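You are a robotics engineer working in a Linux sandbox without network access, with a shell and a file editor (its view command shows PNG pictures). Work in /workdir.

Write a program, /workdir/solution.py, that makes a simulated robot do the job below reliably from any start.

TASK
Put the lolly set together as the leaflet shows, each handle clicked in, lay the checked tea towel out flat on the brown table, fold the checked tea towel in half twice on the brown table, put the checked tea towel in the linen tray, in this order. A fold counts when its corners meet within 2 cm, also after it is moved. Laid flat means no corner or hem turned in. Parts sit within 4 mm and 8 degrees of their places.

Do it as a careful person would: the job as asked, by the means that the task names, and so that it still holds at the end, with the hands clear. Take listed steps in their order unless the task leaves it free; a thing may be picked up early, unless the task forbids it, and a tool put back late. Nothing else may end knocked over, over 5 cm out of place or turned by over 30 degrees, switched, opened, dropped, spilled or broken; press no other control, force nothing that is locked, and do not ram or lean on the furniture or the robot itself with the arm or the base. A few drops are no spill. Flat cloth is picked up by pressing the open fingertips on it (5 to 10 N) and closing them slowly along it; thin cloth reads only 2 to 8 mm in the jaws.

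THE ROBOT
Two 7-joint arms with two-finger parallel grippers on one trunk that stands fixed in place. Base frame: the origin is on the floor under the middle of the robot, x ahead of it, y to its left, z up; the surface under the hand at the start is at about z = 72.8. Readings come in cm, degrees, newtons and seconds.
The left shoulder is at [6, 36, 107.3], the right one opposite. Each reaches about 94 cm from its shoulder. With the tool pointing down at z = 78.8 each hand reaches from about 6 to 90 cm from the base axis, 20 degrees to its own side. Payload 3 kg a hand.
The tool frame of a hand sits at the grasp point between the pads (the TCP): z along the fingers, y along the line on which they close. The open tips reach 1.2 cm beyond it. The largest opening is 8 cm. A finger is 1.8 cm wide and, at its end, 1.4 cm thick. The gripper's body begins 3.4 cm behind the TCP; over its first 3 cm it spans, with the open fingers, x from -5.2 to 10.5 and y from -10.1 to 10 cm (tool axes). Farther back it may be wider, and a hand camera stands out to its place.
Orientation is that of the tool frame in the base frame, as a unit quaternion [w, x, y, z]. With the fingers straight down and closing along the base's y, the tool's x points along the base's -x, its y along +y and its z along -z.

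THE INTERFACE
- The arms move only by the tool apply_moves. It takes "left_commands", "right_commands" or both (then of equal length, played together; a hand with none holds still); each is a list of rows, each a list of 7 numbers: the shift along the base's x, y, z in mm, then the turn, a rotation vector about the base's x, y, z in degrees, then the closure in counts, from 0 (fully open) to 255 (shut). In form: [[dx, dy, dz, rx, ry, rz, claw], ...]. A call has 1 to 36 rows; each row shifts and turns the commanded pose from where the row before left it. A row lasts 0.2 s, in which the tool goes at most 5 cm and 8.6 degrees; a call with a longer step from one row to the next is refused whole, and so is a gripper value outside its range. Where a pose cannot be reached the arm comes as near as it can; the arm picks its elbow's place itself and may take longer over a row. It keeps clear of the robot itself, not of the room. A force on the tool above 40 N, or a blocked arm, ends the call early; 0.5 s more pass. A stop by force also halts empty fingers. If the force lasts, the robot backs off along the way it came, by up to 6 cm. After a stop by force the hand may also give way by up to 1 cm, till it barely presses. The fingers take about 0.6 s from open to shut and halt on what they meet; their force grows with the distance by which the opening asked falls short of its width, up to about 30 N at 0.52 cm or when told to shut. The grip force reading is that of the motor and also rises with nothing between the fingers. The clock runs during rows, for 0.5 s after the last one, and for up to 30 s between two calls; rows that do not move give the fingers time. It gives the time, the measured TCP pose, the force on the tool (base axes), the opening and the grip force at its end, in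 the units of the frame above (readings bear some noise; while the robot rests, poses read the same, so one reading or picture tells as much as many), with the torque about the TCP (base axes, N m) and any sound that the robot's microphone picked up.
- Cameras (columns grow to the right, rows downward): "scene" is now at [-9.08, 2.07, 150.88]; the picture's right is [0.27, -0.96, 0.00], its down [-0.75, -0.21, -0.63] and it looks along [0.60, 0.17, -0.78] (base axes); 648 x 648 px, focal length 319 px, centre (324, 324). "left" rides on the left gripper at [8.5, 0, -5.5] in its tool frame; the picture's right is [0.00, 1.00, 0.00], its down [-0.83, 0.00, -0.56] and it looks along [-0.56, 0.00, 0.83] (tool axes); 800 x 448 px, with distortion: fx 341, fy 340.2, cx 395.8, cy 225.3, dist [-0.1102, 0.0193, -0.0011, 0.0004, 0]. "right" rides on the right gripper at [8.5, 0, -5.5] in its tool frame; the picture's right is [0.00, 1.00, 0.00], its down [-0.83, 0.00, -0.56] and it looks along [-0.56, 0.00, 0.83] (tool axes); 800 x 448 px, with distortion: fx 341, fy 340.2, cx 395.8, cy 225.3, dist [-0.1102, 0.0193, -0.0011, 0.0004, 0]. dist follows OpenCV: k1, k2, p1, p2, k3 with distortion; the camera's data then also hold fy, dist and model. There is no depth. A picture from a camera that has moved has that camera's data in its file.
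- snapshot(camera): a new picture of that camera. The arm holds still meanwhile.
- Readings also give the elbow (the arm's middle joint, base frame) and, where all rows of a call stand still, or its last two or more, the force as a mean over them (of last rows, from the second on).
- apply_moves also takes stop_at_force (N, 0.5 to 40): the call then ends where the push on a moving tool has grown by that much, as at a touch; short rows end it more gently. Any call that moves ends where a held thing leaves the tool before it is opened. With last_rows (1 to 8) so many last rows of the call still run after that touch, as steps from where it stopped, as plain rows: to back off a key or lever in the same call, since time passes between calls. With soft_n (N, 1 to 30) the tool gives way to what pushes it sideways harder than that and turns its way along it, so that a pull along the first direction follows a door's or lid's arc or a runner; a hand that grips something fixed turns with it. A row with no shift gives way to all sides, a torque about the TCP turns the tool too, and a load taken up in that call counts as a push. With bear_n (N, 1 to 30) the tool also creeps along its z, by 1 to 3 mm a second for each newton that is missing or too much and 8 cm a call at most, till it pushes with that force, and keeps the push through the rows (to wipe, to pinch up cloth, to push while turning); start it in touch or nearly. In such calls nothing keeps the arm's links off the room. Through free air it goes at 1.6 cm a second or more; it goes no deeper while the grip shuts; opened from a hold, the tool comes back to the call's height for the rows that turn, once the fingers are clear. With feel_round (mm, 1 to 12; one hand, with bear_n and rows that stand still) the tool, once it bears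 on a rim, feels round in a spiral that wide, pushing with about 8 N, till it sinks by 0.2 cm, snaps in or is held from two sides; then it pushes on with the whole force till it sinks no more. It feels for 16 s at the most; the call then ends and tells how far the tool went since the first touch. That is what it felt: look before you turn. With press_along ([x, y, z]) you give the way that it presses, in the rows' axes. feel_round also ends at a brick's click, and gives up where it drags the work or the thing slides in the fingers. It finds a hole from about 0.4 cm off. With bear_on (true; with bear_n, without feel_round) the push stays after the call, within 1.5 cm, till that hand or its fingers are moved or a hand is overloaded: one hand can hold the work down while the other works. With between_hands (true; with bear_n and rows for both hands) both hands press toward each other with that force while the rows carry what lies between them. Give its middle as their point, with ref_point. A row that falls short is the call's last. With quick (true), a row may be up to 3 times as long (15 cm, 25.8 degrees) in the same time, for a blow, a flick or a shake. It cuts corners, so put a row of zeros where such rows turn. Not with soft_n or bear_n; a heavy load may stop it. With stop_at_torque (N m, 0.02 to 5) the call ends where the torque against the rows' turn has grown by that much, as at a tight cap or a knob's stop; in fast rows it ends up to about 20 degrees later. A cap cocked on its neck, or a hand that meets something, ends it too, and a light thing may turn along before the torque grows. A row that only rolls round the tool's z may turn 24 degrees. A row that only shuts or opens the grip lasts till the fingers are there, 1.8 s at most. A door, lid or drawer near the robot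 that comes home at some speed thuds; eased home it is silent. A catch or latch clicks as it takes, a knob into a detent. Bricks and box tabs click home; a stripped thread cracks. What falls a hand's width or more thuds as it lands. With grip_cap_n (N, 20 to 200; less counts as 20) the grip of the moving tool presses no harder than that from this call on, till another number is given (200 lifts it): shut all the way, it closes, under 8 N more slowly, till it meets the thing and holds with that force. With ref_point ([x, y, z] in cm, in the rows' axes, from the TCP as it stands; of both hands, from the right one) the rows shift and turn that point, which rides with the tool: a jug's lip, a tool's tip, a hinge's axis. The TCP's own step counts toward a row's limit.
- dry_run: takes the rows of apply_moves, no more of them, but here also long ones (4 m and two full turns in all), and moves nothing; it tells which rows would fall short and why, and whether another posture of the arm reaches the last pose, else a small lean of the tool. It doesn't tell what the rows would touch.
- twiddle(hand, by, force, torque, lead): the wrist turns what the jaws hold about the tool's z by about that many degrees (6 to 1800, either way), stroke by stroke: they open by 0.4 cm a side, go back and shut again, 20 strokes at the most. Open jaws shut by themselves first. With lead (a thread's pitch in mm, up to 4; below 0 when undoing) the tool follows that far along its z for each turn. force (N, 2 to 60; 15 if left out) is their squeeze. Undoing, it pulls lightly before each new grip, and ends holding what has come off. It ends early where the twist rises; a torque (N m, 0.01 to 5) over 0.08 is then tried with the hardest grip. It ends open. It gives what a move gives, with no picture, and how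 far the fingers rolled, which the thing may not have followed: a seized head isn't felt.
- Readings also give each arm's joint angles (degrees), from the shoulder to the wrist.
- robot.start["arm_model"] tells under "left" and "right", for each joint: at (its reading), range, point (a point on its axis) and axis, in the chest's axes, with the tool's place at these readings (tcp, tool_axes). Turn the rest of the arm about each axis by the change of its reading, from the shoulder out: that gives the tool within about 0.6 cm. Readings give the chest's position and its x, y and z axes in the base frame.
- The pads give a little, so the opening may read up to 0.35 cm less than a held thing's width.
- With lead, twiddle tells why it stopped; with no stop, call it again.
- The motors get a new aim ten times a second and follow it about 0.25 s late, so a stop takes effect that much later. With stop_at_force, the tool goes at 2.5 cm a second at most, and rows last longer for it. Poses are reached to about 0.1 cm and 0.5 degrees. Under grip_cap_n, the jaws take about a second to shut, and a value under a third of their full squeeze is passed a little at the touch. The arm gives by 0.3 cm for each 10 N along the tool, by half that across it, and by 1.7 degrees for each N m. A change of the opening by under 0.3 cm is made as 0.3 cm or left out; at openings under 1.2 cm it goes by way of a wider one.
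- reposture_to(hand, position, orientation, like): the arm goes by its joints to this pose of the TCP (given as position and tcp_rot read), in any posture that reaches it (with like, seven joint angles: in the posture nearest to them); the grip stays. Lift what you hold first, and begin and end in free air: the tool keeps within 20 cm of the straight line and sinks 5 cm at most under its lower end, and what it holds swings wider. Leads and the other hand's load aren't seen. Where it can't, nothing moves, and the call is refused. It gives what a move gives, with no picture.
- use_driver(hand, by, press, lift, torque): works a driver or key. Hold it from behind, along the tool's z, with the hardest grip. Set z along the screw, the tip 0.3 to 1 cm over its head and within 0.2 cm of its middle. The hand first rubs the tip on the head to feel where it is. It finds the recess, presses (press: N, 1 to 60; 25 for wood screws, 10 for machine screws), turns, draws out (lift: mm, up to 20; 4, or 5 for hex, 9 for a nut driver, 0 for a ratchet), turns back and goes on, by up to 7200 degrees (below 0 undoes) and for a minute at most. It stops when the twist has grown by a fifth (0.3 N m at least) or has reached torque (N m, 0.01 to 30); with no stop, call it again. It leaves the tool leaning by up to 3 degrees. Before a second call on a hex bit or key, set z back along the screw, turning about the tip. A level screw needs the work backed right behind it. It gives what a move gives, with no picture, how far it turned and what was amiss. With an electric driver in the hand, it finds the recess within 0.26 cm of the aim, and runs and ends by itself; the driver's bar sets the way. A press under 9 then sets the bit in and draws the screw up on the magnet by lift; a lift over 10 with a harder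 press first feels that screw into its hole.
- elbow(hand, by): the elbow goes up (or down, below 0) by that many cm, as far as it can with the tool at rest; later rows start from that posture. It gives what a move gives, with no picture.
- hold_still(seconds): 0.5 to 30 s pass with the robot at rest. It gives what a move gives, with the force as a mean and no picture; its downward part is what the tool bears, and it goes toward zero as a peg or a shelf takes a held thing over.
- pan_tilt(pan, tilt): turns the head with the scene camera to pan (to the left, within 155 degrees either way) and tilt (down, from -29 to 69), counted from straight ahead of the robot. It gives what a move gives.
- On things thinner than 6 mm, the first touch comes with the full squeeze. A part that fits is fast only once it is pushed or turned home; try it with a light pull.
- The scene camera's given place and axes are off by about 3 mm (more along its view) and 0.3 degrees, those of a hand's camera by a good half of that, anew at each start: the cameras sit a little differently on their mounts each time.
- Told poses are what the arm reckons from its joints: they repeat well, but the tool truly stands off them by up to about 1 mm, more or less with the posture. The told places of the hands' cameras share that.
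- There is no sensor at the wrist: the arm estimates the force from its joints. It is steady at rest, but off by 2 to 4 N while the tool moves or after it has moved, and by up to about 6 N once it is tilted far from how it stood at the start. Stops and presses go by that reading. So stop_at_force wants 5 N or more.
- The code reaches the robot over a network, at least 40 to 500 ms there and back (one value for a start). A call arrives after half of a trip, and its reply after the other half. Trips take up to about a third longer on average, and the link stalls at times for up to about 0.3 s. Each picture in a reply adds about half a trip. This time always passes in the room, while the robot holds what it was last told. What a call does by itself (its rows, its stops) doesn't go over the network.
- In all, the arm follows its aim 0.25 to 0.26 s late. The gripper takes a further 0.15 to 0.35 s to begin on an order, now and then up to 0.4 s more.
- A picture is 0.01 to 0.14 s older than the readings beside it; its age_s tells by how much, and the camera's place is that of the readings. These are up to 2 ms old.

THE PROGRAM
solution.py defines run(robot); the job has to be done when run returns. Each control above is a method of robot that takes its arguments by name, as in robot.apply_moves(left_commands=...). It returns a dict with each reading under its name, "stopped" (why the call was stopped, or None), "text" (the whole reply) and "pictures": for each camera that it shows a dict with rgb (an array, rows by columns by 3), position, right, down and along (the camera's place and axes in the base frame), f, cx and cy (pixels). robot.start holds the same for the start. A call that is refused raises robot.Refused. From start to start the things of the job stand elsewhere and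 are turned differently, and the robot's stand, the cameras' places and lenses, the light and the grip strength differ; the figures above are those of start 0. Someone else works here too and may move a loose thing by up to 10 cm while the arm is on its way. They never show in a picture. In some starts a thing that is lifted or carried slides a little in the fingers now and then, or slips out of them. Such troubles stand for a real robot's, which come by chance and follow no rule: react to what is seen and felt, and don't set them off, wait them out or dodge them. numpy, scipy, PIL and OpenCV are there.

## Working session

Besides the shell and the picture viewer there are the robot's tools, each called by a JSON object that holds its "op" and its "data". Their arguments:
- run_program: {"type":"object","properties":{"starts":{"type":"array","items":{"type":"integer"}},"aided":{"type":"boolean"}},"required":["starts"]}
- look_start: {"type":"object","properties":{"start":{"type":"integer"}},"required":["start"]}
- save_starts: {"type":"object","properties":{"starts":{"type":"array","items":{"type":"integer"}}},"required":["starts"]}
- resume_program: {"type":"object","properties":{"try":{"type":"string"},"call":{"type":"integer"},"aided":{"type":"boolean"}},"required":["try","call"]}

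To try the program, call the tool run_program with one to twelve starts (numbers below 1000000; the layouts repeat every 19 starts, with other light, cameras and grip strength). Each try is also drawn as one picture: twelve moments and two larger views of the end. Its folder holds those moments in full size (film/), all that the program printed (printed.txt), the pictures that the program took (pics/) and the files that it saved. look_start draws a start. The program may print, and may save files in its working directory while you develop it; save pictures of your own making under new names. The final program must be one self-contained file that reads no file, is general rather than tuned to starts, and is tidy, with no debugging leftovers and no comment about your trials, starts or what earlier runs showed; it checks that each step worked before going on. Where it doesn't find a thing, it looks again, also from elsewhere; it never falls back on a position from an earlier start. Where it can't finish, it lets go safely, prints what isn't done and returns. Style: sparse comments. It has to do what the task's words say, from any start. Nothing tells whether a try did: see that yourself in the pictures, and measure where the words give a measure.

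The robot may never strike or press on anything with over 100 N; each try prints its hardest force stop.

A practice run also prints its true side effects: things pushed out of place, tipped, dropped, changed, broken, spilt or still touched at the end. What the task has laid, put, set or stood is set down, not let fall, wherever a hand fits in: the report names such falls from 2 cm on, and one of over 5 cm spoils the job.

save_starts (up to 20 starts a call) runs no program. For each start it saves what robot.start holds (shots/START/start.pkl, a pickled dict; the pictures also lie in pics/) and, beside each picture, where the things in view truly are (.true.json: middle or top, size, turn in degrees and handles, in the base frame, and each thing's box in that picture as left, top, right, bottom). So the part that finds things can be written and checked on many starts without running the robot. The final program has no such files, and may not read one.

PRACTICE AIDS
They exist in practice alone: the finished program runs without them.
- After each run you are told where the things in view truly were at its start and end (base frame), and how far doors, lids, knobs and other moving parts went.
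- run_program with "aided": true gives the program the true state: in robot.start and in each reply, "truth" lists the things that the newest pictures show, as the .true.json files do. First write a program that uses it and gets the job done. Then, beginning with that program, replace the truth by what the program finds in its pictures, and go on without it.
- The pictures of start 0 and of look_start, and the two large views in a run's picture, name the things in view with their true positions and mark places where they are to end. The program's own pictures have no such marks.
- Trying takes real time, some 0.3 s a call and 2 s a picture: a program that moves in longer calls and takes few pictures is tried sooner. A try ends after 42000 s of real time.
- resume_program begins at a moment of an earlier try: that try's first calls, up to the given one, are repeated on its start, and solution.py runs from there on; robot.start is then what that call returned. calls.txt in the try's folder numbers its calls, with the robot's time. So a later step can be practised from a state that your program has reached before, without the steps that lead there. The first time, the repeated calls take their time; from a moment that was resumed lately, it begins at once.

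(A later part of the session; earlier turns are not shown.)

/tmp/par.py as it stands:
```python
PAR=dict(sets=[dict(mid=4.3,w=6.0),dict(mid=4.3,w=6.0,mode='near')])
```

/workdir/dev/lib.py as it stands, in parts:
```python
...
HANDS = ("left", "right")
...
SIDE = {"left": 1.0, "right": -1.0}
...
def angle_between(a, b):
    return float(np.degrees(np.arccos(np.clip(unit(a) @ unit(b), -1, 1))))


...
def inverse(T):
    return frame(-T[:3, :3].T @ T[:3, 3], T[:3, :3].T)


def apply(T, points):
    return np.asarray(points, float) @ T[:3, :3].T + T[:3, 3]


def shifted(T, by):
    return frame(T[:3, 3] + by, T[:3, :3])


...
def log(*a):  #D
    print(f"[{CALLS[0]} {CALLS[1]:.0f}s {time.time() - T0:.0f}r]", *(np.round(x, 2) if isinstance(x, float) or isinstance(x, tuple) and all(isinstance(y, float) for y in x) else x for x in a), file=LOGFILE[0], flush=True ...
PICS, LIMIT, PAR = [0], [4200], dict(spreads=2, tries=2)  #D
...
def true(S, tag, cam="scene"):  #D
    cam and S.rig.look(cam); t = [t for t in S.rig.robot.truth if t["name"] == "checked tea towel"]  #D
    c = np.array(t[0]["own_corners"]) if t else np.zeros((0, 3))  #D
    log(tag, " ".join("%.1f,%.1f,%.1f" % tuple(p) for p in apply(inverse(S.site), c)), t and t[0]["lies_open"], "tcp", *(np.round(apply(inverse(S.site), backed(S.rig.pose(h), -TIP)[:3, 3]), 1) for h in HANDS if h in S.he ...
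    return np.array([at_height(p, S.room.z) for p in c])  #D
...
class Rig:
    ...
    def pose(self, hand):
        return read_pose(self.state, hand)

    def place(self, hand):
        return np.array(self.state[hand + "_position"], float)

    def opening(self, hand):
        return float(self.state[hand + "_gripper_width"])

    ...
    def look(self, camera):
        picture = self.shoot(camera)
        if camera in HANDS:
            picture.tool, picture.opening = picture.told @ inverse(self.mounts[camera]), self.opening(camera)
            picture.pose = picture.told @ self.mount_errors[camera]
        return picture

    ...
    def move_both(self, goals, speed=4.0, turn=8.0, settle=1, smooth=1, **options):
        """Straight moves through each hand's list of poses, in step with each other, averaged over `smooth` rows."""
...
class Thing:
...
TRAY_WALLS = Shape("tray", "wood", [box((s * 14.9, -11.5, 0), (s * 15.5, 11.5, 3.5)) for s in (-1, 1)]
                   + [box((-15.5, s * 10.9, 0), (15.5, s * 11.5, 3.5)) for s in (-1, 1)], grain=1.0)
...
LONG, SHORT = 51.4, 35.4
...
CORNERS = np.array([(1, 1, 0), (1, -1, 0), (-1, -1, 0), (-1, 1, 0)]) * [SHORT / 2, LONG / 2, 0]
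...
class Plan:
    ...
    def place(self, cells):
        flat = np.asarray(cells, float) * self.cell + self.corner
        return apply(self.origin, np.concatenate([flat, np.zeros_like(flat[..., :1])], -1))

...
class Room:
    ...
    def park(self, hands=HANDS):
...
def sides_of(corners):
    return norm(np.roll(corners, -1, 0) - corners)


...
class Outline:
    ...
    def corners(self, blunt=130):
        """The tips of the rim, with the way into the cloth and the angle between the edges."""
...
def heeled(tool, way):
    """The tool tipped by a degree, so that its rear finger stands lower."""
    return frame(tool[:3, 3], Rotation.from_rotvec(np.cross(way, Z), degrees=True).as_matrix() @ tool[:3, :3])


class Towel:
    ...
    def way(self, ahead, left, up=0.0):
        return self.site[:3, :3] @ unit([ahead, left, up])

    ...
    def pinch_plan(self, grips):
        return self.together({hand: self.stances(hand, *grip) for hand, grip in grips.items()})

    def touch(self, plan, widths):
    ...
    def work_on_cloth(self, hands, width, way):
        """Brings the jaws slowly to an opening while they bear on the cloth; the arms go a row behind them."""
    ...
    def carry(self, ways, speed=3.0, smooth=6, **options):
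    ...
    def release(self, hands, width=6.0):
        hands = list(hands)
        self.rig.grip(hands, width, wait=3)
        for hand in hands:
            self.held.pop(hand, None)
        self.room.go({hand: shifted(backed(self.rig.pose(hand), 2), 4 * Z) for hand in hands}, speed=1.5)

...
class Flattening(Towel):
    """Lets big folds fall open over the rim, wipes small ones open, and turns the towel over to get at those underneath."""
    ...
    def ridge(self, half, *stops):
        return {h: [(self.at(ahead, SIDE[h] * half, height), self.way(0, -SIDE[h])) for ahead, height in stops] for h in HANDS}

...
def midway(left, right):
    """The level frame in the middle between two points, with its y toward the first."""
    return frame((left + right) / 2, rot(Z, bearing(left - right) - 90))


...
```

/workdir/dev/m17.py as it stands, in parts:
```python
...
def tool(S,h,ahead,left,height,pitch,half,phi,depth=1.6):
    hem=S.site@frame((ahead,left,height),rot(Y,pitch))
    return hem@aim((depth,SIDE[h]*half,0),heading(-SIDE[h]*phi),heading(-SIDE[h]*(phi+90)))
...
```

```bash
cd /workdir && cat src/34_fold.py src/35_rim.py src/36_stow.py src/90_run.py src/95_dev.py src/01_dev.py
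```

```text
class Folding(Towel):
    """Folds by lifting the towel at both ends of its middle line and laying it down to one side."""

    ROLL_ROOM = 20

    def crease(self, place, half, *stops):
        """Ways for hands that hold a crease along the y of a place."""
        return {h: [(apply(place, [ahead, SIDE[h] * half, height]), -SIDE[h] * place[:3, 1]) for ahead, height in stops] for h in HANDS}

    def awkward(self, place, half, *aheads):
        """A rough cost of holding a crease ahead of a place: arms stretched, cramped or passing over the other hand."""
        tips, lacks = {h: apply(place, [(ahead, SIDE[h] * half, 0) for ahead in aheads]) for h in HANDS}, []
        for hand, arm in self.rig.arms.items():
            out, across = (tips[hand] - arm.shoulder) * [1, 1, 0], tips[OTHER[hand]] - tips[hand]
            aside = -SIDE[hand] * np.cross(unit(out), across)[:, 2]
            lacks += [(norm(out) - 76) / 8, (38 - norm(out)) / 10, ((out * across).sum(1) < 0) * (19 - aside) / 5]
        return (np.maximum(lacks, 0) ** 2).sum(0).max()

    def strain(self, ways, plan):
        """How awkward it is for the arms to follow their ways from given stances."""
        try:
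            return np.mean([cost for cost, _ in self.track(ways, plan)])
        except Failure:
            return np.inf

    def stroke_off(self, way, stroke, width):
        """Opens the jaws on the move, so that the rear fingers lay the pinched ridges flat."""
        rows = {hand: [] for hand in HANDS}
        for share, hand in itertools.product((0.25, 0.5, 0.75, 1, 1, 1), HANDS):
            self.rig.asked[hand] = share * width
            rows[hand].append(self.rig.row(hand, stroke / 12 * way))
        self.rig.send(rows)
        left, right = map(self.tips, HANDS)
        with contextlib.suppress(Failure):
            self.carry(self.crease(midway(left, right), norm(left - right) / 2, (stroke / 2, 1)), speed=1.0, smooth=1, settle=0)
        self.held.clear()
        self.rig.move_both({hand: shifted(backed(self.rig.pose(hand), 3), 3 * Z) for hand in HANDS}, speed=1.0)

    def half_places(self):
        """Places for the first crease, best first: the towel has to slide from there to the rim."""
        room, options = self.room, []
        things, lane = cKDTree(room.obstacles()[:, :2]), LANE.skin[LANE.skin[:, 2] < 0.1]
        for ahead, left, turn in itertools.product((3, 7), range(-4, 36, 2), range(-90, 91, 15)):
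            place = room.rim @ frame(left * Y, rot(Z, turn)) @ frame(-HALF.mean(0))
            place = shifted(place, (ahead - room.rim_distance(apply(place, HALF)).min()) * room.rim[:3, 0])
            side = self.near_end(apply(place, HALF))[0]
            free = [things.query(apply(blend(side, room.rim, share), lane)[:, :2])[0].min() for share in (0, 0.25, 0.5, 0.75)]
            cost = self.awkward(place, 16.5, -24, 0) + self.awkward(side, 10.5, 4) + norm(np.divide(gap(side, room.rim), (60, 60))) ** 2
            options.append((cost + tightness(free[0] - 2, 5.0) + tightness(min(free) - 0.5, 2.0), place))
        return [option for option in sorted(options, key=lambda option: option[0])[:12] if option[0] < np.inf]

    def near_end(self, corners):
        """The end of the folded towel that faces the rim, and the hand on the side of its hems."""
        ends = (midway(*corners[[2, 1]]), "left"), (midway(*corners[[0, 3]]), "right")
        return min(ends, key=lambda end: gap(end[0], self.room.rim)[1])

    def lifting(self, start, top, half, height):
        shares = ((0, 0.25), (0.33, 0.65), (0.67, 0.9), (1, 1))
        return joined(*(self.crease(blend(start, top, across), half, (0, up * height)) for across, up in shares))

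    def fold_once(self, corners):
        """Returns the corners of the folded towel, those of the crease first."""
        places, options = self.half_places(), []
        for grips in self.middle_grips(corners, RIDGE, NIP):
            cost, plan = self.pinch_plan(grips)
            start, half = midway(grips["left"][0], grips["right"][0]), norm(grips["left"][0] - grips["right"][0]) / 2
            for rank, place in places if plan else ():
                lift = self.lifting(start, place @ frame(-(1.15 * HALF_DROP + 4) * X), half, HALF_DROP + 4)
                lay = self.crease(place, half, (-17, HALF_DROP / 2 + 3.3), (-3, 2.5), (0, 1))
                options.append((cost + rank + self.strain(joined(lift, lay, self.crease(place, half, (6.5, 2))), plan), grips, lift, lay, place))
        log("fold options", np.array([o[0] for o in options]), np.array([p[0] for p in places])[[0, -1]])  #D
        cost, *choice = min(options, key=lambda option: option[0], default=[np.inf])
        if cost == np.inf:
            raise Failure("the arms cannot fold the towel where it lies")
        grips, lift, lay, place = choice
        log("place", apply(inverse(self.site), place[:3, 3])[:2], round(bearing(place[:3, 0]) - bearing(self.site[:3, 0])))  #D
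        if not self.pinch_sides(grips):
            raise Failure("the hands got no good hold of the towel's middle")
        self.carry(lift, speed=2.0, smooth=3)
        self.rig.rest(2.0)
        errs(self, "up 1")  #D
        self.carry(lay, speed=2.0, smooth=3)
        self.stroke_off(place[:3, 0], 6.0, 6.0)
        return apply(place, HALF)

    def check_half(self, corners):
        corners, lacks = self.measure(corners, 0.4)
        errs(self, "FOLD1", None)  #D
        excess = sides_of(corners) - [SHORT, LONG / 2] * 2
        if excess[1:].max() > 1.15 or np.abs(excess).max() > 2.5 or lacks[2:].max() > 1.2:
            raise Failure("the first fold is askew")
        return corners


def midway(left, right):
    """The level frame in the middle between two points, with its y toward the first."""
    return frame((left + right) / 2, rot(Z, bearing(left - right) - 90))


def joined(*ways):
    return {hand: [stop for way in ways for stop in way[hand]] for hand in HANDS}


class Rim(Towel):
    """Takes all layers of the folded towel by their faces where one side of it sticks out over the table's rim.

    A side is a frame in the middle of that side, with its x into the cloth. A stop tells how far ahead of a side
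    and how high the near fingertips are, how far the tools lean and, optionally, how wide the jaws are.
    """

    OVERHANG, SPAN, BITE = 2.5, 10.5, 3.6
    IN_TRAY = frame(-8.0 * X)
    hems = "left"
    TRAY_STOPS = (12, 22, 35), (14.5, 16.3, 35), (12, 12.3, 35), (5.5, 4.2, 22), (BITE, 1.9, 22)

    @property
    def rim(self):
        return self.room.rim

    def abreast(self, side, ahead, height, lean=0.0, width=0.0, span=SPAN):
        return {h: backed(side @ frame((ahead, SIDE[h] * span, height), rot(Y, -lean)) @ down(width / 2 * X, -90 * SIDE[h]), TIP)
                for h in HANDS}

    def follow(self, side, *stops, **options):
        tools = [self.abreast(side, *stop) for stop in stops]
        stopped = self.rig.move_both({h: [t[h] for t in tools] for h in HANDS}, **options)
        self.check_holds()
        self.room.check(stopped, tools[-1])

    def work_jaws(self, side, first, last, rows):
        """Goes evenly from one stop to the next, opening included; the jaws are told a row ahead, as they begin late."""
        stops = np.linspace(first, last, rows + 1)
        tools = [self.abreast(side, *stop) for stop in [*stops, last]]
        self.room.check(self.rig.play({h: [t[h] for t in tools] for h in HANDS}, [*stops[1:, 3], last[3], last[3]]), {})

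    def feel(self):
        room, rig, site = self.room, self.rig, self.room.rim_site()
        seen = max((site @ frame(left * Y) for left in range(-12, 7)), key=room.elbow_room)
        rig.asked.update(left=0.0, right=0.0)
        room.travel(self.abreast(seen, 0, 10))
        for hand in HANDS:
            for ahead in (-3.5, -6, -8.5):
                room.go({hand: self.abreast(seen, ahead, 2)[hand]}, speed=1.5)
                if not rig.probe(hand, self.abreast(seen, ahead, -1.2)[hand], 0.4, 7):
                    break
                room.go({hand: shifted(rig.pose(hand), 2 * Z)})
            if self.tips(hand)[2] > room.z - 0.6 or not rig.probe(hand, self.abreast(seen, 4, -1.2)[hand], 0.3, 6):
                raise Failure("the table's rim is not where it was seen")
        log("felt", *(apply(inverse(seen), self.tips(h))[0] + 1.42 for h in HANDS), site[:3, 3])  #D
        felt = midway(*(at_height(self.tips(h), room.z) for h in HANDS)) @ frame(1.42 * X)
        room.rim = felt @ frame((inverse(felt) @ site)[1, 3] * Y)
        room.table.pose = felt @ frame((0.7, (inverse(felt) @ room.table.pose)[1, 3], 0))
        self.follow(felt, (-2.2, -1), (-2.2, 2), (0, 10), speed=1.5)

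    def draw_out(self, side):
        """Slides the towel under the fingertips until that side of it overhangs."""
        rig, depth = self.rig, self.OVERHANG + 2.1
        rig.asked.update(left=0.0, right=0.0)
        self.room.travel(self.abreast(side, depth, 10))
        side = self.side_below(side)
        self.follow(side, (depth, 2), speed=0.8)
        for hand, tool in self.abreast(side, depth, -0.6).items():
            rig.probe(hand, tool, 0.16, 6)
        way = [blend(side, self.rim @ frame(-self.OVERHANG * X), share) @ inverse(side) for share in np.linspace(0, 1, 7)[1:]]
        stopped = rig.move_both({h: [motion @ rig.pose(h) for motion in way] for h in HANDS},
                                speed=0.8, turn=3.0, settle=2, bear_n=4, press_along=[0, 0, -1])
        self.room.check(stopped, {})
        self.follow(self.rim, (2.1, 6), speed=1.5)
        errs(self, "at rim", "left")  #D

    def clears_plate(self, *stop):
        bodies = [Thing(GRIPPER, tool) for tool in self.abreast(self.rim, *stop).values()]
        return Thing(PLATE, np.eye(4)).distance(skin_of(bodies)).min() > 0.45

    def scoop(self):
        """Slips the near fingers under the overhang from the sides, lifts it with the backs of their pads and shuts the jaws on it."""
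        rig = self.rig
        lean, dip = next((s for s in SCOOPS if self.clears_plate(-0.45, -s[1], s[0], OPEN, 15.5)), SCOOPS[-1])
        last = next((angle for angle in (lean, lean - 6) if self.clears_plate(-0.3, 0.4, angle)), 15)
        last = PAR.get("last", last)  #D
        rig.asked.update(left=OPEN, right=OPEN)
        # Leaning high up takes the wrists round their straight posture.
        self.room.travel(self.abreast(self.rim, 12, 25, 10))
        self.follow(self.rim, (10, 22, lean, OPEN), (4, 8, lean, OPEN), (-0.45, 3, lean, OPEN, 15.5), speed=1.5, turn=4.0)
        self.follow(self.rim, (-0.45, -dip, lean, OPEN, 15.5), speed=0.6, settle=2)
        self.follow(self.rim, (-0.45, -dip, lean, OPEN), speed=0.6, settle=2)
        errs(self, f"under {lean} {last}", "left"); rig.look("right")  #D
        self.follow(self.rim, (-0.3, 0.4, lean, OPEN), speed=0.3)
        self.held.update(left=0, right=0)
        self.work_jaws(self.rim, (-0.3, 0.4, lean, OPEN), (-0.3, 0.4, last, 0), 12)
        errs(self, "shut", "left"); rig.look("right")  #D
        self.follow(self.rim, (5, 6, max(last, 25)), (14, 21, max(last, 25)), speed=1.5, smooth=3)

    def let_go(self, side, height, lean):
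        """Lays the held side down and draws the near fingers out from under it."""
        self.follow(side, (self.BITE, height, lean), speed=0.8, smooth=2)
        errs(self, "down", "left")  #D
        self.held.clear()
        self.work_jaws(side, (self.BITE, height, lean, 0), (self.BITE - 0.5, height, lean, 4), 6)
        self.follow(side, (0, height, lean, 4), (-0.6, height + 2, lean, 4), (1, height + 10, 10, 4), speed=0.7)
        errs(self, "let go", None)  #D

    def check_packet(self, side, floor=0.0):
        """A layer that sticks out makes the folded towel longer or wider than a quarter."""
        hems = [apply(inverse(side), Outline(self.room, self.rig.look(hand), floor + 0.5).hems) for hand in HANDS]
        hems = [np.vstack([points[SIDE[hand] * points[:, 1] > 7], 5 * X]) for hand, points in zip(HANDS, hems)]
        lengths = np.array([np.ptp(points[:, 0]) for points in hems])
        width = hems[0][:, 1].max() - hems[1][:, 1].min()
        errs(self, f"PACKET {lengths} {width:.1f} |", None)  #D
        if np.abs(lengths - SHORT / 2).max() > 2 or abs(width - LONG / 2) > 2:
            raise Failure("the second fold is askew")

    def side_below(self, guess, outward=0.0):
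        """The side whose corners the hands' cameras see under them, measured from the towel's own corners."""
        corners = {}
        for hand in HANDS:
            outline, ahead, across = Outline(self.room, self.rig.look(hand)), guess[:3, 0], -SIDE[hand] * guess[:3, 1]
            tip = outline.corner_like(guess[:3, 3] - LONG / 4 * across, unit(ahead + across), 5.0).tip
            corners[hand] = tip - sum(outline.reach(tip, way) * way for way in (ahead, across))
        errs(self, f"below {np.ravel(apply(inverse(self.site), [*corners.values()])[:, :2])} |", None)  #D
        if abs(norm(corners["left"] - corners["right"]) - LONG / 2) > 2.5:
            raise Failure("a side of the folded towel does not lie straight")
        return frame(corners[self.hems], midway(*corners.values())[:3, :3]) @ frame((outward - LONG / 4) * SIDE[self.hems] * Y)

    def fold_again(self, side, hems):
        """Hangs the towel from one end, draws its lower half onto the table and lays the upper half back over it."""
        self.hems = hems
        self.draw_out(side)
        self.scoop()
        self.follow(self.rim, (10, SHORT), (-4, SHORT), speed=2.0, turn=4.0, smooth=3)
        self.rig.rest(2.0)
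        self.follow(self.rim, (-4, SHORT - 7), speed=1.5, smooth=2)
        self.follow(self.rim, (27.5, 15.3, 20), speed=2.0, smooth=4)
        self.follow(self.rim, (20.5, 15, 25), (14.5, 10.5, 25), speed=1.4, smooth=4)
        side = self.side_below(self.rim @ frame(3.5 * X), 0.3)
        self.follow(side, (7.5, 7.6, 25), (5.5, 4.5, 25), speed=0.8, smooth=2)
        side = self.side_below(side, 0.3)
        self.let_go(side, 1.6, 25)
        self.check_packet(side)
        return side

    def berth(self):
        """The nearest place for the tray at which both hands reach into it; its x runs across the tray."""
        room, now, options = self.room, self.room.tray.pose, []
        things = room.obstacles(room.tray)
        taken = np.vstack([things[things[:, 2] < room.z + 1], apply(self.rim, PACKET.skin - self.OVERHANG * X)])
        kept = np.vstack([taken, apply(self.rim, PACKET.skin * [0.6, 1.25, 1] - 3 * X)])
        for ahead, left, turn in itertools.product(range(12, 40, 2), range(-4, 44, 2), range(-30, 41, 10)):
            place = self.rim @ frame((ahead, left, 0), rot(Z, turn))
            pose = min((place @ frame(R=rot(Z, quarter)) for quarter in (90, -90)), key=lambda p: gap(p, now)[1])
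            overhang = max(-room.rim_distance(apply(pose, TRAY.corners)).min(), 0)
            if overhang < 3 and clearance([Thing(TRAY, pose)], kept) > 2.5 \
                    and clearance([Thing(TRAY, blend(now, pose, share)) for share in (0.25, 0.5, 0.75)], taken) > 1.5:
                options.append(((sum(gap(pose, now)) + abs(turn)) / 100 + (overhang / 3) ** 2, place))
        tools = [[self.abreast(place @ self.IN_TRAY, *stop) for stop in self.TRAY_STOPS] for _, place in options]
        costs, joints = np.array([cost for cost, _ in options]), {}
        for hand, arm in self.rig.arms.items() if options else ():
            angles, slack = arm.solve([[stop[hand] for stop in stops] for stops in tools])
            joints[hand], slack = angles.reshape(len(tools), -1, 7), slack.reshape(len(tools), -1).min(1)
            costs += np.where(slack < 4, np.inf, np.maximum(20 - slack, 0) / 15)
        for k in np.argsort(costs)[:np.isfinite(costs).sum()]:
            if all(clearance(hand_parts(stop["left"], 1.6) + hand_parts(stop["right"], 1.6), things) > 2
                   and room.room_between({h: joints[h][k, n] for h in HANDS}) > 2 for n, stop in enumerate(tools[k])):
                log("berth", costs[k], apply(inverse(self.rim), options[k][1][:3, 3])[:2], round(gap(options[k][1], self.rim)[1]))  #D
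                return options[k][1]
        raise Failure("there is no place for the tray within both arms' reach")

    def lay_in(self, berth):
        tray = min((self.room.tray.pose @ frame(R=rot(Z, quarter)) for quarter in (90, -90)), key=lambda place: gap(place, berth)[1])
        self.scoop()
        side, (over, inside, *along, last) = tray @ self.IN_TRAY, self.TRAY_STOPS
        self.follow(blend(self.rim, side, 0.5), over, speed=2.0, turn=4.0, smooth=2)
        self.follow(side, over, speed=2.0, turn=4.0, smooth=3)
        self.rig.rest(2.0)
        self.follow(side, inside, speed=0.8, smooth=2, settle=4)
        errs(self, "inside", "left")  #D
        self.follow(side, *along, speed=1.5, smooth=3)
        self.let_go(side, *last[1:])
        self.check_packet(side, TRAY_FLOOR)


SCOOPS = (40, 3.0), (35, 2.7), (30, 2.4), (26, 2.1), (22, 2.0)


# ---------------------------------------------------------------- the tray

def locate_tray(room):
    room.park()
    for turn in (0, -15, 15):
        room.rig.turn_head(turn + (40 if room.tray is None else bearing(room.tray.pose[:3, 3])), 50)
        tray = find_tray(room.rig.look("scene"), room.table, room.tray)
        if tray:
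            room.tray = Thing(TRAY_WALLS, tray.pose)
            log("tray", tray.pose[:3, 3], bearing(tray.pose[:3, 0]), [(t.get("centre"), t.get("yaw")) for t in room.rig.robot.truth if "tray" in t["name"]])  #D
            return tray.pose
    raise Failure("the tray is not to be seen")


def slide_tray(room, goal):
    """Takes a wall of the tray with the left hand and slides the tray to the goal."""
    rig, arm = room.rig, room.rig.arms["left"]
    for _ in range(4):
        now = room.tray.pose
        goal = min((goal @ frame(R=rot(Z, half)) for half in (0, 180)), key=lambda p: gap(p, now)[1])
        if gap(now, goal)[0] < 1.5 and gap(now, goal)[1] < 5:
            return
        way, options = [blend(now, goal, share) for share in np.linspace(0, 1, 9)], []
        walls = (0, 15.2), (90, 11.2), (180, 15.2), (270, 11.2)
        for (turn, reach), along, flip, lean in itertools.product(walls, (0, 5, -5), (90, -90), (0, 15, -15)):
            hold = down(rot(Z, turn) @ [reach, along, 3.2], turn + flip, lean)
            joints, slack = arm.solve([pose @ hold for pose in way])
            if slack.min() > 4 and np.abs(np.diff(joints, axis=0)).max() < 45:
                options.append((reach / 4 + abs(along) / 5 + abs(lean) / 15 + max(25 - slack.min(), 0) / 5, hold, joints[0]))
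        if not options:
            raise Failure("the tray is out of reach")
        _, hold, joints = min(options, key=lambda option: option[0])
        rig.asked["left"] = 3.2
        room.travel({"left": shifted(now @ hold, 5 * Z)}, {"left": joints})
        if not rig.probe("left", now @ hold, 0.5, 8) and rig.grip("left", 0.0, wait=2, grip_cap_n=200) > 0.15:
            log("wall", hold[:3, 3], rig.opening("left"), rig.state["left_finger_force"])  #D
            rig.move("left", [pose @ hold for pose in way[1:]], speed=1.2, turn=3.5, smooth=3)
            log("slid", rig.force("left"), rig.opening("left"), rig.state["stopped"])  #D
            room.tray.pose = rig.pose("left") @ inverse(hold)
        rig.grip("left", 3.2, wait=2)
        room.go({"left": room.raised(rig.pose("left"), 8)}, speed=2.0)
        locate_tray(room)
    raise Failure("the tray does not go where it should")


# ---------------------------------------------------------------- the job

def put_towel_away(room):
    home, rim = locate_tray(room), Rim(room)
    room.rig.grip(HANDS, 0.0, grip_cap_n=200)
    rim.feel()
    for attempt in range(4):
        if attempt >= PAR["tries"]: break  #D
        corners = Spreading(room).spread()
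        folding = Folding(room)
        try:
            side = rim.fold_again(*folding.near_end(folding.check_half(folding.fold_once(corners))))
            rim.draw_out(side)
            room.park()
            berth = rim.berth()
            errs(rim, "FOLD2")  #D
            slide_tray(room, berth @ frame(R=rot(Z, 90)))
            rim.lay_in(berth)
            return
        except Failure as trouble:
            true(folding, f"TROUBLE {trouble}")  #D
            folding.put_down()
        finally:
            room.park()
            errs(rim, "TRAY")  #D
            slide_tray(room, home)
            errs(rim, "END")  #D
    raise Failure("the towel is not neatly folded in the tray")


def do_job(room):
    room.go({h: shifted(room.rig.pose(h), [-4, 0, 10]) for h in HANDS})
    room.park()
    room.calibrate_cameras()
    room.find_furniture()
    Assembly(room).run()
    room.park()
    dump(room, f'room{CALLS[0]}.pkl'); log("ASSEMBLED")  #D
    put_towel_away(room)


def run(robot):
    robot = Spy(robot)  #D
    room = Room(Rig(robot))
    try:
        do_job(room)
    except (Failure, robot.Refused) as trouble:
        print(f"Not done: {'' if len(room.seated) == len(SEATS) else 'the lolly set and '}the towel, as {trouble}.")
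        with contextlib.suppress(Failure):
            if room.carried:
                Assembly(room).recover()
            elif room.pinched:
                Towel(room).put_down()
    with contextlib.suppress(Failure):
        room.park()


_run = run  #D
def run(robot):  #D
    import traceback  #D
    try: _run(robot)  #D
    except Exception as e: log(traceback.format_exc()); print("EXC", repr(e)[:80])  #D
import time, pickle  #D
np.set_printoptions(precision=2, suppress=True, linewidth=220)  #D
T0, CALLS, LOGFILE = time.time(), [0, 0.0], [None]  #D
def log(*a):  #D
    print(f"[{CALLS[0]} {CALLS[1]:.0f}s {time.time() - T0:.0f}r]", *(np.round(x, 2) if isinstance(x, float) or isinstance(x, tuple) and all(isinstance(y, float) for y in x) else x for x in a), file=LOGFILE[0], flush=True)  #D
PICS, LIMIT, PAR = [0], [4200], dict(spreads=2, tries=2)  #D
def note(kind, **k):  #D
    pickle.dump(dict(k, kind=kind, pic=PICS[0], call=CALLS[0]), open("notes.pkl", "ab"))  #D
def extra(rig):  #D
    return " | ".join(l for l in rig.state["text"].split("\n") if not l.startswith(("left_", "right_", "chest", "head", "clock")) and "joints allow" not in l)  #D
class Spy:  #D
    def __init__(self, robot):  #D
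        self.robot, self.start, self.Refused, self.truth = robot, robot.start, robot.Refused, []  #D
        LOGFILE[0] = open("log.txt", "w")  #D
    def __getattr__(self, name):  #D
        def call(**k):  #D
            CALLS[0] += 1  #D
            if time.time() - T0 > LIMIT[0]: raise TimeoutError  #D
            r = getattr(self.robot, name)(**k)  #D
            CALLS[1] = r.get("clock", CALLS[1]) or CALLS[1]  #D
            if name == "snapshot":  #D
                PICS[0] += 1  #D
                self.truth = r.get("truth") or []  #D
            return r  #D
        return call  #D
def dump(room, name, **more):  #D
    t = lambda x: None if x is None else (x.shape.name, x.pose)  #D
    pickle.dump(dict({k: t(getattr(room, k)) for k in ("table", "tray", "leaflet", "stand", "block")}, loose=[t(x) for x in room.loose], seated={k: t(x) for k, x in room.seated.items()}, heap=room.heap, errors=room.rig.mount_errors, mounts=room.rig.mounts, start={k: v for k, v in room.rig.robot.start.items() if k not in ('pictures', 'text', 'truth')}, **more), open(name, "wb"))  #D
def tell(rig, text, camera=None):  #D
    camera and rig.look(camera)  #D
    t = [t for t in rig.robot.truth if t["name"] == "checked tea towel"]  #D
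    log(text, *(("| true", " ".join("%.1f,%.1f,%.1f" % tuple(c) for c in t[0]["own_corners"]), t[0]["lies_open"]) if t else ()))  #D
    return np.array(t[0]["own_corners"]) if t else None  #D
def true(S, tag, cam="scene"):  #D
    cam and S.rig.look(cam); t = [t for t in S.rig.robot.truth if t["name"] == "checked tea towel"]  #D
    c = np.array(t[0]["own_corners"]) if t else np.zeros((0, 3))  #D
    log(tag, " ".join("%.1f,%.1f,%.1f" % tuple(p) for p in apply(inverse(S.site), c)), t and t[0]["lies_open"], "tcp", *(np.round(apply(inverse(S.site), backed(S.rig.pose(h), -TIP)[:3, 3]), 1) for h in HANDS if h in S.held))  #D
    return np.array([at_height(p, S.room.z) for p in c])  #D
def errs(S, tag, cam="scene"):  #D
    cam and S.rig.look(cam); t = [t for t in S.rig.robot.truth if t["name"] == "checked tea towel"]  #D
    if not t: return log(tag, "unseen", [S.rig.opening(h) for h in HANDS])  #D
    c = apply(inverse(S.site), np.array(t[0]["own_corners"]))  #D
    near = ["%d%d:%.1f(%.1f,%.1f,%.1f)" % (i, j, norm(c[i] - c[j]), *(c[j] - c[i])) for i, j in itertools.combinations(range(4), 2) if norm(c[i] - c[j]) < 9]  #D
    log(tag, " ".join("%.1f,%.1f,%.1f" % tuple(p) for p in c), *(near if len(near) < 3 else ["max %.1f" % norm(c[:, None] - c).max()]), [S.rig.opening(h) for h in HANDS])  #D
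```

```bash
cd /workdir && cat src/05_rig.py src/30_cloth.py dev/y4.py dev/bx.sh dev/ll.sh dev/build.sh
```

```text
class Rig:
    """The robot, driven by absolute poses."""

    def __init__(self, robot):
        self.robot = robot
        self.state = robot.start
        self.arms = {h: Arm(robot.start, h) for h in HANDS}
        self.asked = {h: OPEN for h in HANDS}
        self.mounts = {h: inverse(self.pose(h)) @ self.shoot(h).told for h in HANDS}
        self.mount_errors = {h: np.eye(4) for h in HANDS}

    def pose(self, hand):
        return read_pose(self.state, hand)

    def place(self, hand):
        return np.array(self.state[hand + "_position"], float)

    def opening(self, hand):
        return float(self.state[hand + "_gripper_width"])

    def force(self, hand):
        return np.array(self.state[hand + "_wrist_force"], float)

    def heard(self, *sounds):
        return any(line.startswith("heard") and sound in line for line in self.state["text"].splitlines() for sound in sounds)

    def joints(self, hand):
        return np.array(self.state[hand + "_joint angles"], float)

    def shoot(self, camera):
        return Picture(self.robot.snapshot(camera=camera)["pictures"][camera], camera)

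    def look(self, camera):
        picture = self.shoot(camera)
        if camera in HANDS:
            picture.tool, picture.opening = picture.told @ inverse(self.mounts[camera]), self.opening(camera)
            picture.pose = picture.told @ self.mount_errors[camera]
        return picture

    def row(self, hand, shift=(0, 0, 0), turn=(0, 0, 0)):
        claw = float(np.clip(255 * (1 - self.asked[hand] / OPEN), 0, 255))
        return [*(10.0 * float(s) for s in shift), *map(float, turn), claw]

    def send(self, rows, **options):
        self.state = self.robot.apply_moves(**{h + "_commands": r for h, r in rows.items()}, **options)
        return self.state["stopped"]

    def play(self, tracks, widths=None, **options):
        """Runs through one pose a row for each hand, and one opening if given; returns why it stopped early, or None."""
        count = len(next(iter(tracks.values())))
        for first in range(0, count, 36):
            rows = {}
            for hand, track in tracks.items():
                now, rows[hand] = self.pose(hand), []
                for k, goal in enumerate(track[first:first + 36], first):
                    shift, turn = goal[:3, 3] - now[:3, 3], rotvec(goal[:3, :3] @ now[:3, :3].T)
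                    share = 1 / max(1, norm(shift) / 4.95, norm(turn) / 8.55)
                    self.asked[hand] = widths[k] if widths else self.asked[hand]
                    rows[hand].append(self.row(hand, shift * share, turn * share))
                    now = blend(now, goal, share)
            stopped = self.send(rows, **options)
            if stopped:
                return stopped
        return None

    def move_both(self, goals, speed=4.0, turn=8.0, settle=1, smooth=1, **options):
        """Straight moves through each hand's list of poses, in step with each other, averaged over `smooth` rows."""
        ways = {h: [self.pose(h)] + (g if isinstance(g, list) else [g]) for h, g in goals.items()}
        tracks = {h: [] for h in ways}
        for leg in range(len(next(iter(ways.values()))) - 1):
            spans = np.array([gap(way[leg], way[leg + 1]) for way in ways.values()])
            count = max(1, int(np.ceil((spans / [speed, turn]).max())))
            for hand, way in ways.items():
                tracks[hand] += [blend(way[leg], way[leg + 1], (k + 1) / count) for k in range(count)]
        for hand, way in ways.items():
            track = np.array(way[:1] * (smooth - 1) + tracks[hand] + way[-1:] * (settle + smooth - 1))
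            tracks[hand] = [frame(track[k - smooth:k, :3, 3].mean(0), track[k - 1, :3, :3]) for k in range(smooth, len(track) + 1)]
        return self.play(tracks, **options)

    def move(self, hand, goal, **options):
        return self.move_both({hand: goal}, **options)

    def probe(self, hand, goal, speed, force):
        """Moves toward the goal until something stops the hand twice at one place; tells whether it did."""
        for _ in range(6):
            before = self.place(hand)
            if not self.move(hand, goal, speed=speed, stop_at_force=force):
                return False
            if norm(self.place(hand) - before) < 0.15:
                break
            speed = min(speed, 0.16)
        return True

    def swing(self, ways, speed):
        """Follows each hand's poses, slowly where it sinks near the table, and ends in the posture of its last joints."""
        steps = np.array([[(*gap(a, b), (a[2, 3] - b[2, 3]) * (b[2, 3] < TABLE_HEIGHT + 16)) for a, b in zip(poses, poses[1:])]
                          for poses, _ in ways.values()])
        rows = np.concatenate([[0], np.cumsum((steps / [speed, 8.2, 1.5]).max((0, 2)) + 1e-6)])
        marks = np.interp(np.linspace(0, rows[-1], int(rows[-1]) + 2)[1:-1], rows, np.arange(len(rows)))
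        stopped = self.play({h: [blend(*poses[int(m):int(m) + 2], m % 1) for m in marks] + [poses[-1]] * 2
                             for h, (poses, _) in ways.items()})
        for hand, (poses, joints) in ways.items():
            drift = np.diff(self.arms[hand].balls([self.joints(hand), joints[-1]]), axis=0)[0]
            if not stopped and (norm(drift).max() > 9 or not self.is_at(hand, poses[-1])):
                if self.place(hand)[2] > TABLE_HEIGHT + 20:
                    self.reposture(hand, poses[-1], joints[-1])
                elif drift[3, 2] > 1:
                    self.state = self.robot.elbow(hand=hand, by=float(drift[3, 2]))
                    log("  elbow", hand, drift[3], np.diff(self.arms[hand].balls([self.joints(hand), joints[-1]]), axis=0)[0][3], gap(self.pose(hand), poses[-1]))  #D
        return stopped

    def is_at(self, hand, goal, within=0.5):
        shift, turn = gap(self.pose(hand), goal)
        return shift < within and turn < 6 * within

    def reposture(self, hand, goal, joints):
        x, y, z, w = Rotation.from_matrix(goal[:3, :3]).as_quat().tolist()
        try:
            self.state = self.robot.reposture_to(hand=hand, position=goal[:3, 3].tolist(),
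                                                 orientation=[w, x, y, z], like=joints.tolist())
        except self.robot.Refused:
            if not self.is_at(hand, goal):
                raise Failure(f"the {hand} arm finds no way to its goal") from None

    def grip(self, hands, width, wait=1, **options):
        hands = [hands] if isinstance(hands, str) else list(hands)
        for hand in hands:
            self.asked[hand] = width
        self.send({h: [self.row(h)] * (1 + wait) for h in hands}, **options)
        return self.opening(hands[0])

    def rest(self, seconds=0.5):
        self.state = self.robot.hold_still(seconds=seconds)

    def turn_head(self, pan, tilt):
        self.state = self.robot.pan_tilt(pan=float(pan), tilt=float(tilt))


# ---------------------------------------------------------------- seeing the towel

def sides_of(corners):
    return norm(np.roll(corners, -1, 0) - corners)


def inwards_of(corners):
    return unit(unit(np.roll(corners, 1, 0) - corners) + unit(np.roll(corners, -1, 0) - corners))


class Corner:
    def __init__(self, tip, inward, angle):
        self.tip, self.inward, self.angle = tip, inward, angle


class Outline:
    """The towel's rim as a picture shows it on the table, anticlockwise in even steps."""

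    STEP = 0.25

    def __init__(self, room, picture, height=0.2):
        self.plan = plan = Plan(room.table.pose, (-3, 66), (-62, 62), 0.2)
        points = plan.points + height * Z
        pixels = picture.project(points)
        seen = picture.inside(pixels, 2) & (picture.depth(points) > 0)
        seen &= sample(room.hidden(picture).astype(np.uint8), pixels, cv2.INTER_NEAREST) == 0
        stripes = sample(colour_map(picture, "check"), pixels)
        cloth = morph(seen & (np.maximum(sample(colour_map(picture, "cloth"), pixels), stripes) > 0.5), cv2.MORPH_OPEN, 1)
        self.mask = ndimage.binary_fill_holes(largest(cloth, stripes + 0.01))
        self.area = float(self.mask.sum() * plan.cell ** 2)
        if self.area < 2 or self.area > 60 and stripes[self.mask].mean() < 0.02:
            raise Failure("the towel is not to be seen")
        self.shade = np.log(sample(picture.rgb[..., 0], pixels) + 8.0, dtype=np.float32)
        self.hems = plan.points[self.mask & morph(morph(seen & ~cloth, cv2.MORPH_OPEN, 5), cv2.MORPH_DILATE, 1)]
        rim = cv2.findContours(self.mask.astype(np.uint8), cv2.RETR_EXTERNAL, cv2.CHAIN_APPROX_NONE)[0][0][::-1, 0]
        rim = ndimage.gaussian_filter1d(rim.astype(float), 1.0, axis=0, mode="wrap")
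        way = np.concatenate([[0], np.cumsum(norm(np.diff(rim, axis=0)))]) * plan.cell
        rim = np.column_stack([np.interp(np.arange(0, way[-1], self.STEP), way, c) for c in rim.T])
        self.points = plan.place(rim)
        self.sure = sample(ndimage.binary_erosion(seen, iterations=3).astype(np.uint8), rim, cv2.INTER_NEAREST) > 0

    def covers(self, points):
        return sample(self.mask.astype(np.uint8), self.plan.cells(points), cv2.INTER_NEAREST) > 0

    def corners(self, blunt=130):
        """The tips of the rim, with the way into the cloth and the angle between the edges."""
        reach = int(5 / self.STEP)
        ahead, behind = (unit(sum(np.roll(self.points, -side * k, 0) - self.points for k in range(2, reach, 2)))
                         for side in (1, -1))
        angles = np.degrees(np.arctan2(np.cross(ahead, behind)[:, 2], (ahead * behind).sum(1))) % 360
        tips = (angles == ndimage.minimum_filter1d(angles, reach, mode="wrap")) & (angles < blunt)
        tips &= ndimage.minimum_filter1d(self.sure, reach + 1, mode="wrap")
        return [Corner(self.points[k], rot(Z, angles[k] / 2) @ ahead[k], angles[k]) for k in np.flatnonzero(tips)]

    def weave(self, spot, radius):
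        """The direction of the stripes round a spot, as a bearing between -45 and 45."""
        near = (norm(self.plan.points - spot) < radius) & morph(self.mask, cv2.MORPH_ERODE, 3)
        offsets, turns = self.plan.points[near] - spot, np.arange(0, 180, 3)
        if len(offsets) < 100:
            raise Failure("the towel does not lie where it was drawn")
        shades = (self.shade[near] - self.shade[near].mean()) * np.cos(norm(offsets) / radius * np.pi / 2)
        phases = 2j * np.pi * offsets @ np.array([heading(turn) for turn in turns]).T
        strength = np.max([np.abs(shades @ np.exp(phases / period)) for period in (3.2, 3.6, 4.0, 4.4)], axis=0)
        return np.degrees(np.angle(strength ** 4 @ np.exp(4j * np.radians(turns)))) / 4

    def sheet(self):
        """Frame and size of the least rectangle round the towel."""
        middle, turn, length, width = rectangle(self.points)
        return frame(middle, rot(Z, wrap(turn - 90, 180))), length, width

    def corner_like(self, tip, inward, within):
        """The corner that best matches the expected one."""
        near = [c for c in self.corners(150) if norm(c.tip - tip) < within and angle_between(c.inward, inward) < 75]
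        if not near:
            raise Failure("a corner of the towel is not where it should be")
        return min(near, key=lambda c: (c.tip - tip) @ inward + 0.5 * norm(c.tip - tip) + max(c.angle - 95, 0) / 15)

    def square(self, tip, inward):
        """Where the hems of a corner meet when they are drawn straight on, whatever becomes of the tip itself."""
        local = (self.hems - tip) @ np.column_stack([inward, np.cross(Z, inward), Z])
        local = local[(np.abs(norm(local) - 8.5) < 4) & (local[:, 0] > 0)]
        sides, fits = [local[side * local[:, 1] > 1] for side in (1, -1)], []
        if min(map(len, sides)) < 8:
            return tip
        for turn in range(-24, 25, 2):
            normals = np.array([heading(turn - 45), heading(turn + 45)])
            offsets = [np.median(side @ normal) for side, normal in zip(sides, normals)]
            misfit = sum(np.minimum(np.abs(s @ n - o), 0.5).mean() for s, n, o in zip(sides, normals, offsets))
            fits.append((misfit, (np.array(offsets) - 0.1) @ normals))
        misfit, meeting = min(fits, key=lambda f: f[0])
        return tip + rot(Z, bearing(inward)) @ meeting * (norm(meeting) < 3.5)

    def reach(self, tip, inward):
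        """How far the cloth sticks out beyond a point near one of its corners."""
        return float(np.max((tip - self.hems[norm(self.hems - tip) < 4]) @ inward, initial=-4))

    def span(self, corner, depth):
        """Middle and width of the cloth across a corner, as far in as fingers at that depth reach."""
        across, steps = np.cross(Z, corner.inward), np.arange(-4, 4.01, 0.2)
        lines = corner.tip + np.linspace(0, depth + 0.9, 8)[:, None, None] * corner.inward + steps[:, None] * across
        covered = np.append(steps[self.covers(lines).any(0)], 0.0)
        return corner.tip + depth * corner.inward + across * (covered.min() + covered.max()) / 2, np.ptp(covered)


def iron2(self, mid, w, high=8, mode="far", tilt=0, more=1.5, backs=0):
    rig, back, fwd = self.rig, -self.way(1, 0), self.way(1, 0)
    far = midway(*self.corners[:2])[:3, :3]
    if not self.pinch_sides({h: (c + far @ [-mid, -NIP * SIDE[h], 0], -SIDE[h] * far[:, 1], w) for h, c in zip(HANDS, self.corners)}, -far[:, 0]): return
    end, half = self.near + SHORT - mid - w / 2, LONG / 2 - NIP
    def see(tag): rig.look("left"); log("PIC", tag); true(self, tag + str(rig.force("left")))
    self.carry(self.ridge(half - 0.3, (0, 16), (self.edge + 6, 33), (self.edge - 3, 36)), speed=2.5, smooth=3, settle=7)
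    self.carry(self.ridge(half - 0.3, (self.edge - 3, 22), (self.edge + 14, 11), (end - 1, high)), speed=2.0, smooth=3)
    see("drawn")
    _, plan = self.together({h: [s for s in self.stances(h, self.at(end, SIDE[h] * half), self.way(0, -SIDE[h]), 0.0) if s.turn == self.held[h]] for h in HANDS})
    way = back if mode == "far" else fwd
    for z in (2.5, 1.2):
        rig.move_both({h: shifted(heeled(s.tool, way), z * Z) for h, s in plan.items()}, speed=1.0, turn=5.0); see(f"z{z}")
    for hand in HANDS: rig.probe(hand, shifted(rig.pose(hand), -1.8 * Z), 0.16, 6)
    see(f"down {[float(round(rig.place(h)[2] - s.tool[2, 3], 2)) for h, s in plan.items()]}")
    self.held.clear()
    self.work_on_cloth(HANDS, w + more, way); see("open")
    if mode != "far":
        rig.move_both({h: shifted(rig.pose(h), (w + more + 1) * fwd) for h in HANDS}, speed=0.8, settle=1, smooth=2, bear_n=3, press_along=[0, 0, -1]); see("slid")
    self.lift_off()
def experiment(room,rig):
    S=Flattening(room); room.tray=Thing(TRAY_WALLS,room.tray.pose)
    for k in PAR["sets"]:
        c=true(S,"before"); l=apply(inverse(S.site),c); S.corners=c[[np.argmax(l@s) for s in np.sign(CORNERS)]]
        log("SIDES", sides_of(S.corners))
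        if sides_of(S.corners).min()<34.3: break
        iron2(S,**k); room.park()
    true(S,"SHEET")
#!/bin/bash
# bx.sh xfile "params"
cd /workdir/dev; echo "PAR=dict($2)" > /tmp/par.py; ./build.sh /tmp/ctx.py /tmp/par.py dev/xt.py dev/$1.py >/dev/null
#!/bin/bash
# ll.sh n [pattern]: logs of the last n tries
cd /workdir; date +%T; for r in $(ls runs | tail -$1); do echo "== $r"; grep -E "${2:-.}" runs/$r/log.txt | grep -v "stops so far" | cut -c1-${3:-200}; done
#!/bin/bash
# usage: build.sh [extra dev files]
cd /workdir && cat src/*.py "$@" > solution.py && python3 -c "import ast;ast.parse(open('solution.py').read())" && cat src/*.py > dev/lib.py && wc -l solution.py
```

```bash
cd /workdir/dev && cat xt.py && cat > y5.py <<'EOF'
def iron3(self, inside, beyond, heel, mover=1, full=True, nip=1.6):
    rig, back, fwd = self.rig, -self.way(1, 0), self.way(1, 0)
    far = midway(*self.corners[:2])[:3, :3]
    w, mid = inside + beyond, (inside - beyond) / 2
    grips = {h: (c + far @ [-mid, -nip * SIDE[h], 0], -SIDE[h] * far[:, 1], w) for h, c in zip(HANDS, self.corners)}
    _, plan = self.pinch_plan(grips)
    for s in plan.values(): s.tool = heeled(s.tool, -heel * far[:, 0])
    self.touch(plan, [w, w])
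    touched = np.array([rig.place(h)[2] - s.tool[2, 3] for h, s in plan.items()])
    self.work_on_cloth(plan, 0.0, mover * far[:, 0])
    rig.move_both({hand: shifted(rig.pose(hand), 4 * Z) for hand in plan}, speed=1.0)
    self.held.update({hand: stance.turn for hand, stance in plan.items()})
    def see(tag): rig.look("left"); true(self, "PIC " + tag)
    log("TRY", inside, beyond, heel, mover, touched, [rig.opening(h) for h in HANDS], [(round(angle_between(s.tool[:3, 2], -Z)), s.turn) for s in plan.values()])
    see("lifted")
    if not full or min(map(rig.opening, HANDS)) < 0.06:
        rig.move_both({hand: shifted(rig.pose(hand), -3.4 * Z + 1.0 * fwd) for hand in plan}, speed=1.0)
        self.release(HANDS)
        return
    end, half = self.near + SHORT - inside, LONG / 2 - nip
    self.carry(self.ridge(half - 0.3, (0, 16), (self.edge + 6, 33), (self.edge - 3, 37)), speed=2.5, smooth=3, settle=7)
    self.carry(self.ridge(half - 0.3, (self.edge - 3, 22), (self.edge + 14, 10), (end - 4, 4), (end, 0.6)), speed=2.0, smooth=3)
    see("down")
    self.release(HANDS)
    see("free")
def experiment(room,rig):
    S=Flattening(room); room.tray=Thing(TRAY_WALLS,room.tray.pose)
    for k in PAR["sets"]:
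        c=true(S,"before"); l=apply(inverse(S.site),c); S.corners=c[[np.argmax(l@s) for s in np.sign(CORNERS)]]
        log("SIDES", sides_of(S.corners))
        if sides_of(S.corners).min()<34.3: break
        iron3(S,**k); room.park()
    true(S,"SHEET")
EOF
./bx.sh y5 "sets=[dict(inside=3.2,beyond=0.8,heel=1.5),dict(inside=3.2,beyond=0.8,heel=1.5,mover=0),dict(inside=4.6,beyond=0.8,heel=1.2),dict(inside=3.2,beyond=0.8,heel=1.5,mover=-1)]"; head -c 600 /tmp/ctx.py
```

```text
def show(rig,tag,hs=HANDS):
    for h in ([hs] if isinstance(hs,str) else hs): log(tag,h,rig.place(h),rig.force(h),rig.opening(h),rig.state[h+'_finger_force'])
    if extra(rig): log('     ',extra(rig))
def run(robot):
    import traceback
    global T0; LIMIT[0]=1e9; room=restore(robot); T0=time.time(); LIMIT[0]=PAR.get("limit",900)
    try: experiment(room,room.rig)
    except Exception as e: log(*[l.strip()[:150] for l in traceback.format_exc().splitlines() if "File" in l or not l.startswith(" ")][-4:]); print('EXC',repr(e)[:80])

CTX={(262.9, 341.0, 395.8): {'table': ('table', ('nd', (4, 4), [0.983255, -0.182236, 0.0, 36.899599, 0.182236, 0.983255, 0.0, 5.313391, 0.0, 0.0, 1.0, 72.32, 0.0, 0.0, 0.0, 1.0])), 'tray': ('tray', ('nd', (4, 4), [0.993288, 0.115667, 0.0, 52.940581, -0.115667, 0.993288, 0.0, 55.817899, 0.0, 0.0, 1.0, 72.32, 0.0, 0.0, 0.0, 1.0])), 'leaflet': ('leaflet', ('nd', (4, 4), [0.98364, -0.180144, 0.0, 96.875531, 0.180144, 0.98364, 0.0, -16.598835, 0.0, 0.0, 1.0, 72.32, 0.0, 0.0, 0.0, 1.0])), 'stand': ('stand', ('nd', (4, 4), [0.094045, 0.995567, -0.001536, 61.405027, -0.995555, 0.094051, 0.004926, -35
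```

{"op": "resume_program", "data": {"try": "103_start3", "call": 460, "aided": true}}

```text
start 3: the program ran to its end; ended at 1097 s after 4 calls; force stops 0; side effects: none; picture: runs/108_start3/film.png
truly, at the start (base frame, cm): lolly stand middle [63.0, -27.6, 74.4], turned -85.0 degrees; filling funnel middle [51.0, -14.8, 75.0], turned -75.0 degrees; lolly mould middle [49.4, -27.3, 75.9], turned -84.0 degrees; lolly mould middle [51.5, -33.3, 75.9], turned -75.0 degrees; lolly mould middle [51.5, -40.9, 75.9], turned -77.0 degrees; lolly handle middle [61.5, -1.7, 73.9], turned 158.0 degrees; lolly handle middle [60.4, -46.4, 73.9], turned 132.0 degrees; lolly handle middle [71.0, -12.3, 73.9], turned -178.0 degrees; checked tea towel middle [54.2, 15.1, 74.5], its own corners [[47.0, 10.7, 73.2], [54.8, 3.4, 72.3], [64.9, 24.6, 72.3], [46.8, 21.0, 74.9]], 21% lying open; brown table top [71.8, 11.7, 72.3], turned -79.0 degrees; tray top [53.4, 56.0, 72.9], turned -96.0 degrees; drying block middle [75.9, -26.7, 73.8], turned -79.0 degrees
truly, at the end (base frame, cm): lolly stand middle [63.0, -35.7, 74.4], turned -84.0 degrees; filling funnel middle [66.6, -35.3, 76.6], turned 61.0 degrees; lolly mould middle [60.8, -30.3, 76.7], turned 96.0 degrees; lolly mould middle [61.3, -35.8, 76.7], turned -84.0 degrees; lolly mould middle [61.8, -41.4, 76.7], turned -84.0 degrees; lolly handle middle [60.8, -30.3, 79.6], turned 96.0 degrees; lolly handle middle [61.8, -41.4, 79.6], turned 96.0 degrees; lolly handle middle [61.3, -35.8, 79.6], turned 96.0 degrees; checked tea towel middle [60.1, 10.7, 72.4], its own corners [[74.9, 38.2, 72.3], [39.5, 34.0, 72.3], [46.1, -17.2, 72.3], [81.5, -11.9, 72.6]], 99% lying open; brown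 table top [71.8, 11.7, 72.3], turned -79.0 degrees; tray top [53.4, 56.0, 72.9], turned -96.0 degrees
EXC AttributeError("'NoneType' object has no attribute 'values'")
```

```bash
cd /workdir/dev && ./ll.sh 1 . 220; ls ../runs/108_start3/pics | head -30
```

```text
21:41:34
== 108_start3
[4 1096s 1r] before 18.6,25.4,-0.0 -17.1,25.9,-0.0 -17.2,-25.8,-0.0 18.6,-25.1,0.3 0.99 tcp
[4 1096s 1r] SIDES [50.53 35.79 51.62 35.65]
[4 1096s 1r] File "solution.py", line 2851, in run File "solution.py", line 2884, in experiment File "solution.py", line 2859, in iron3 AttributeError: 'NoneType' object has no attribute 'values'
520_scene.json
520_scene.png
521_scene.json
521_scene.png
522_left.json
522_left.png
524_scene.json
524_scene.png
```

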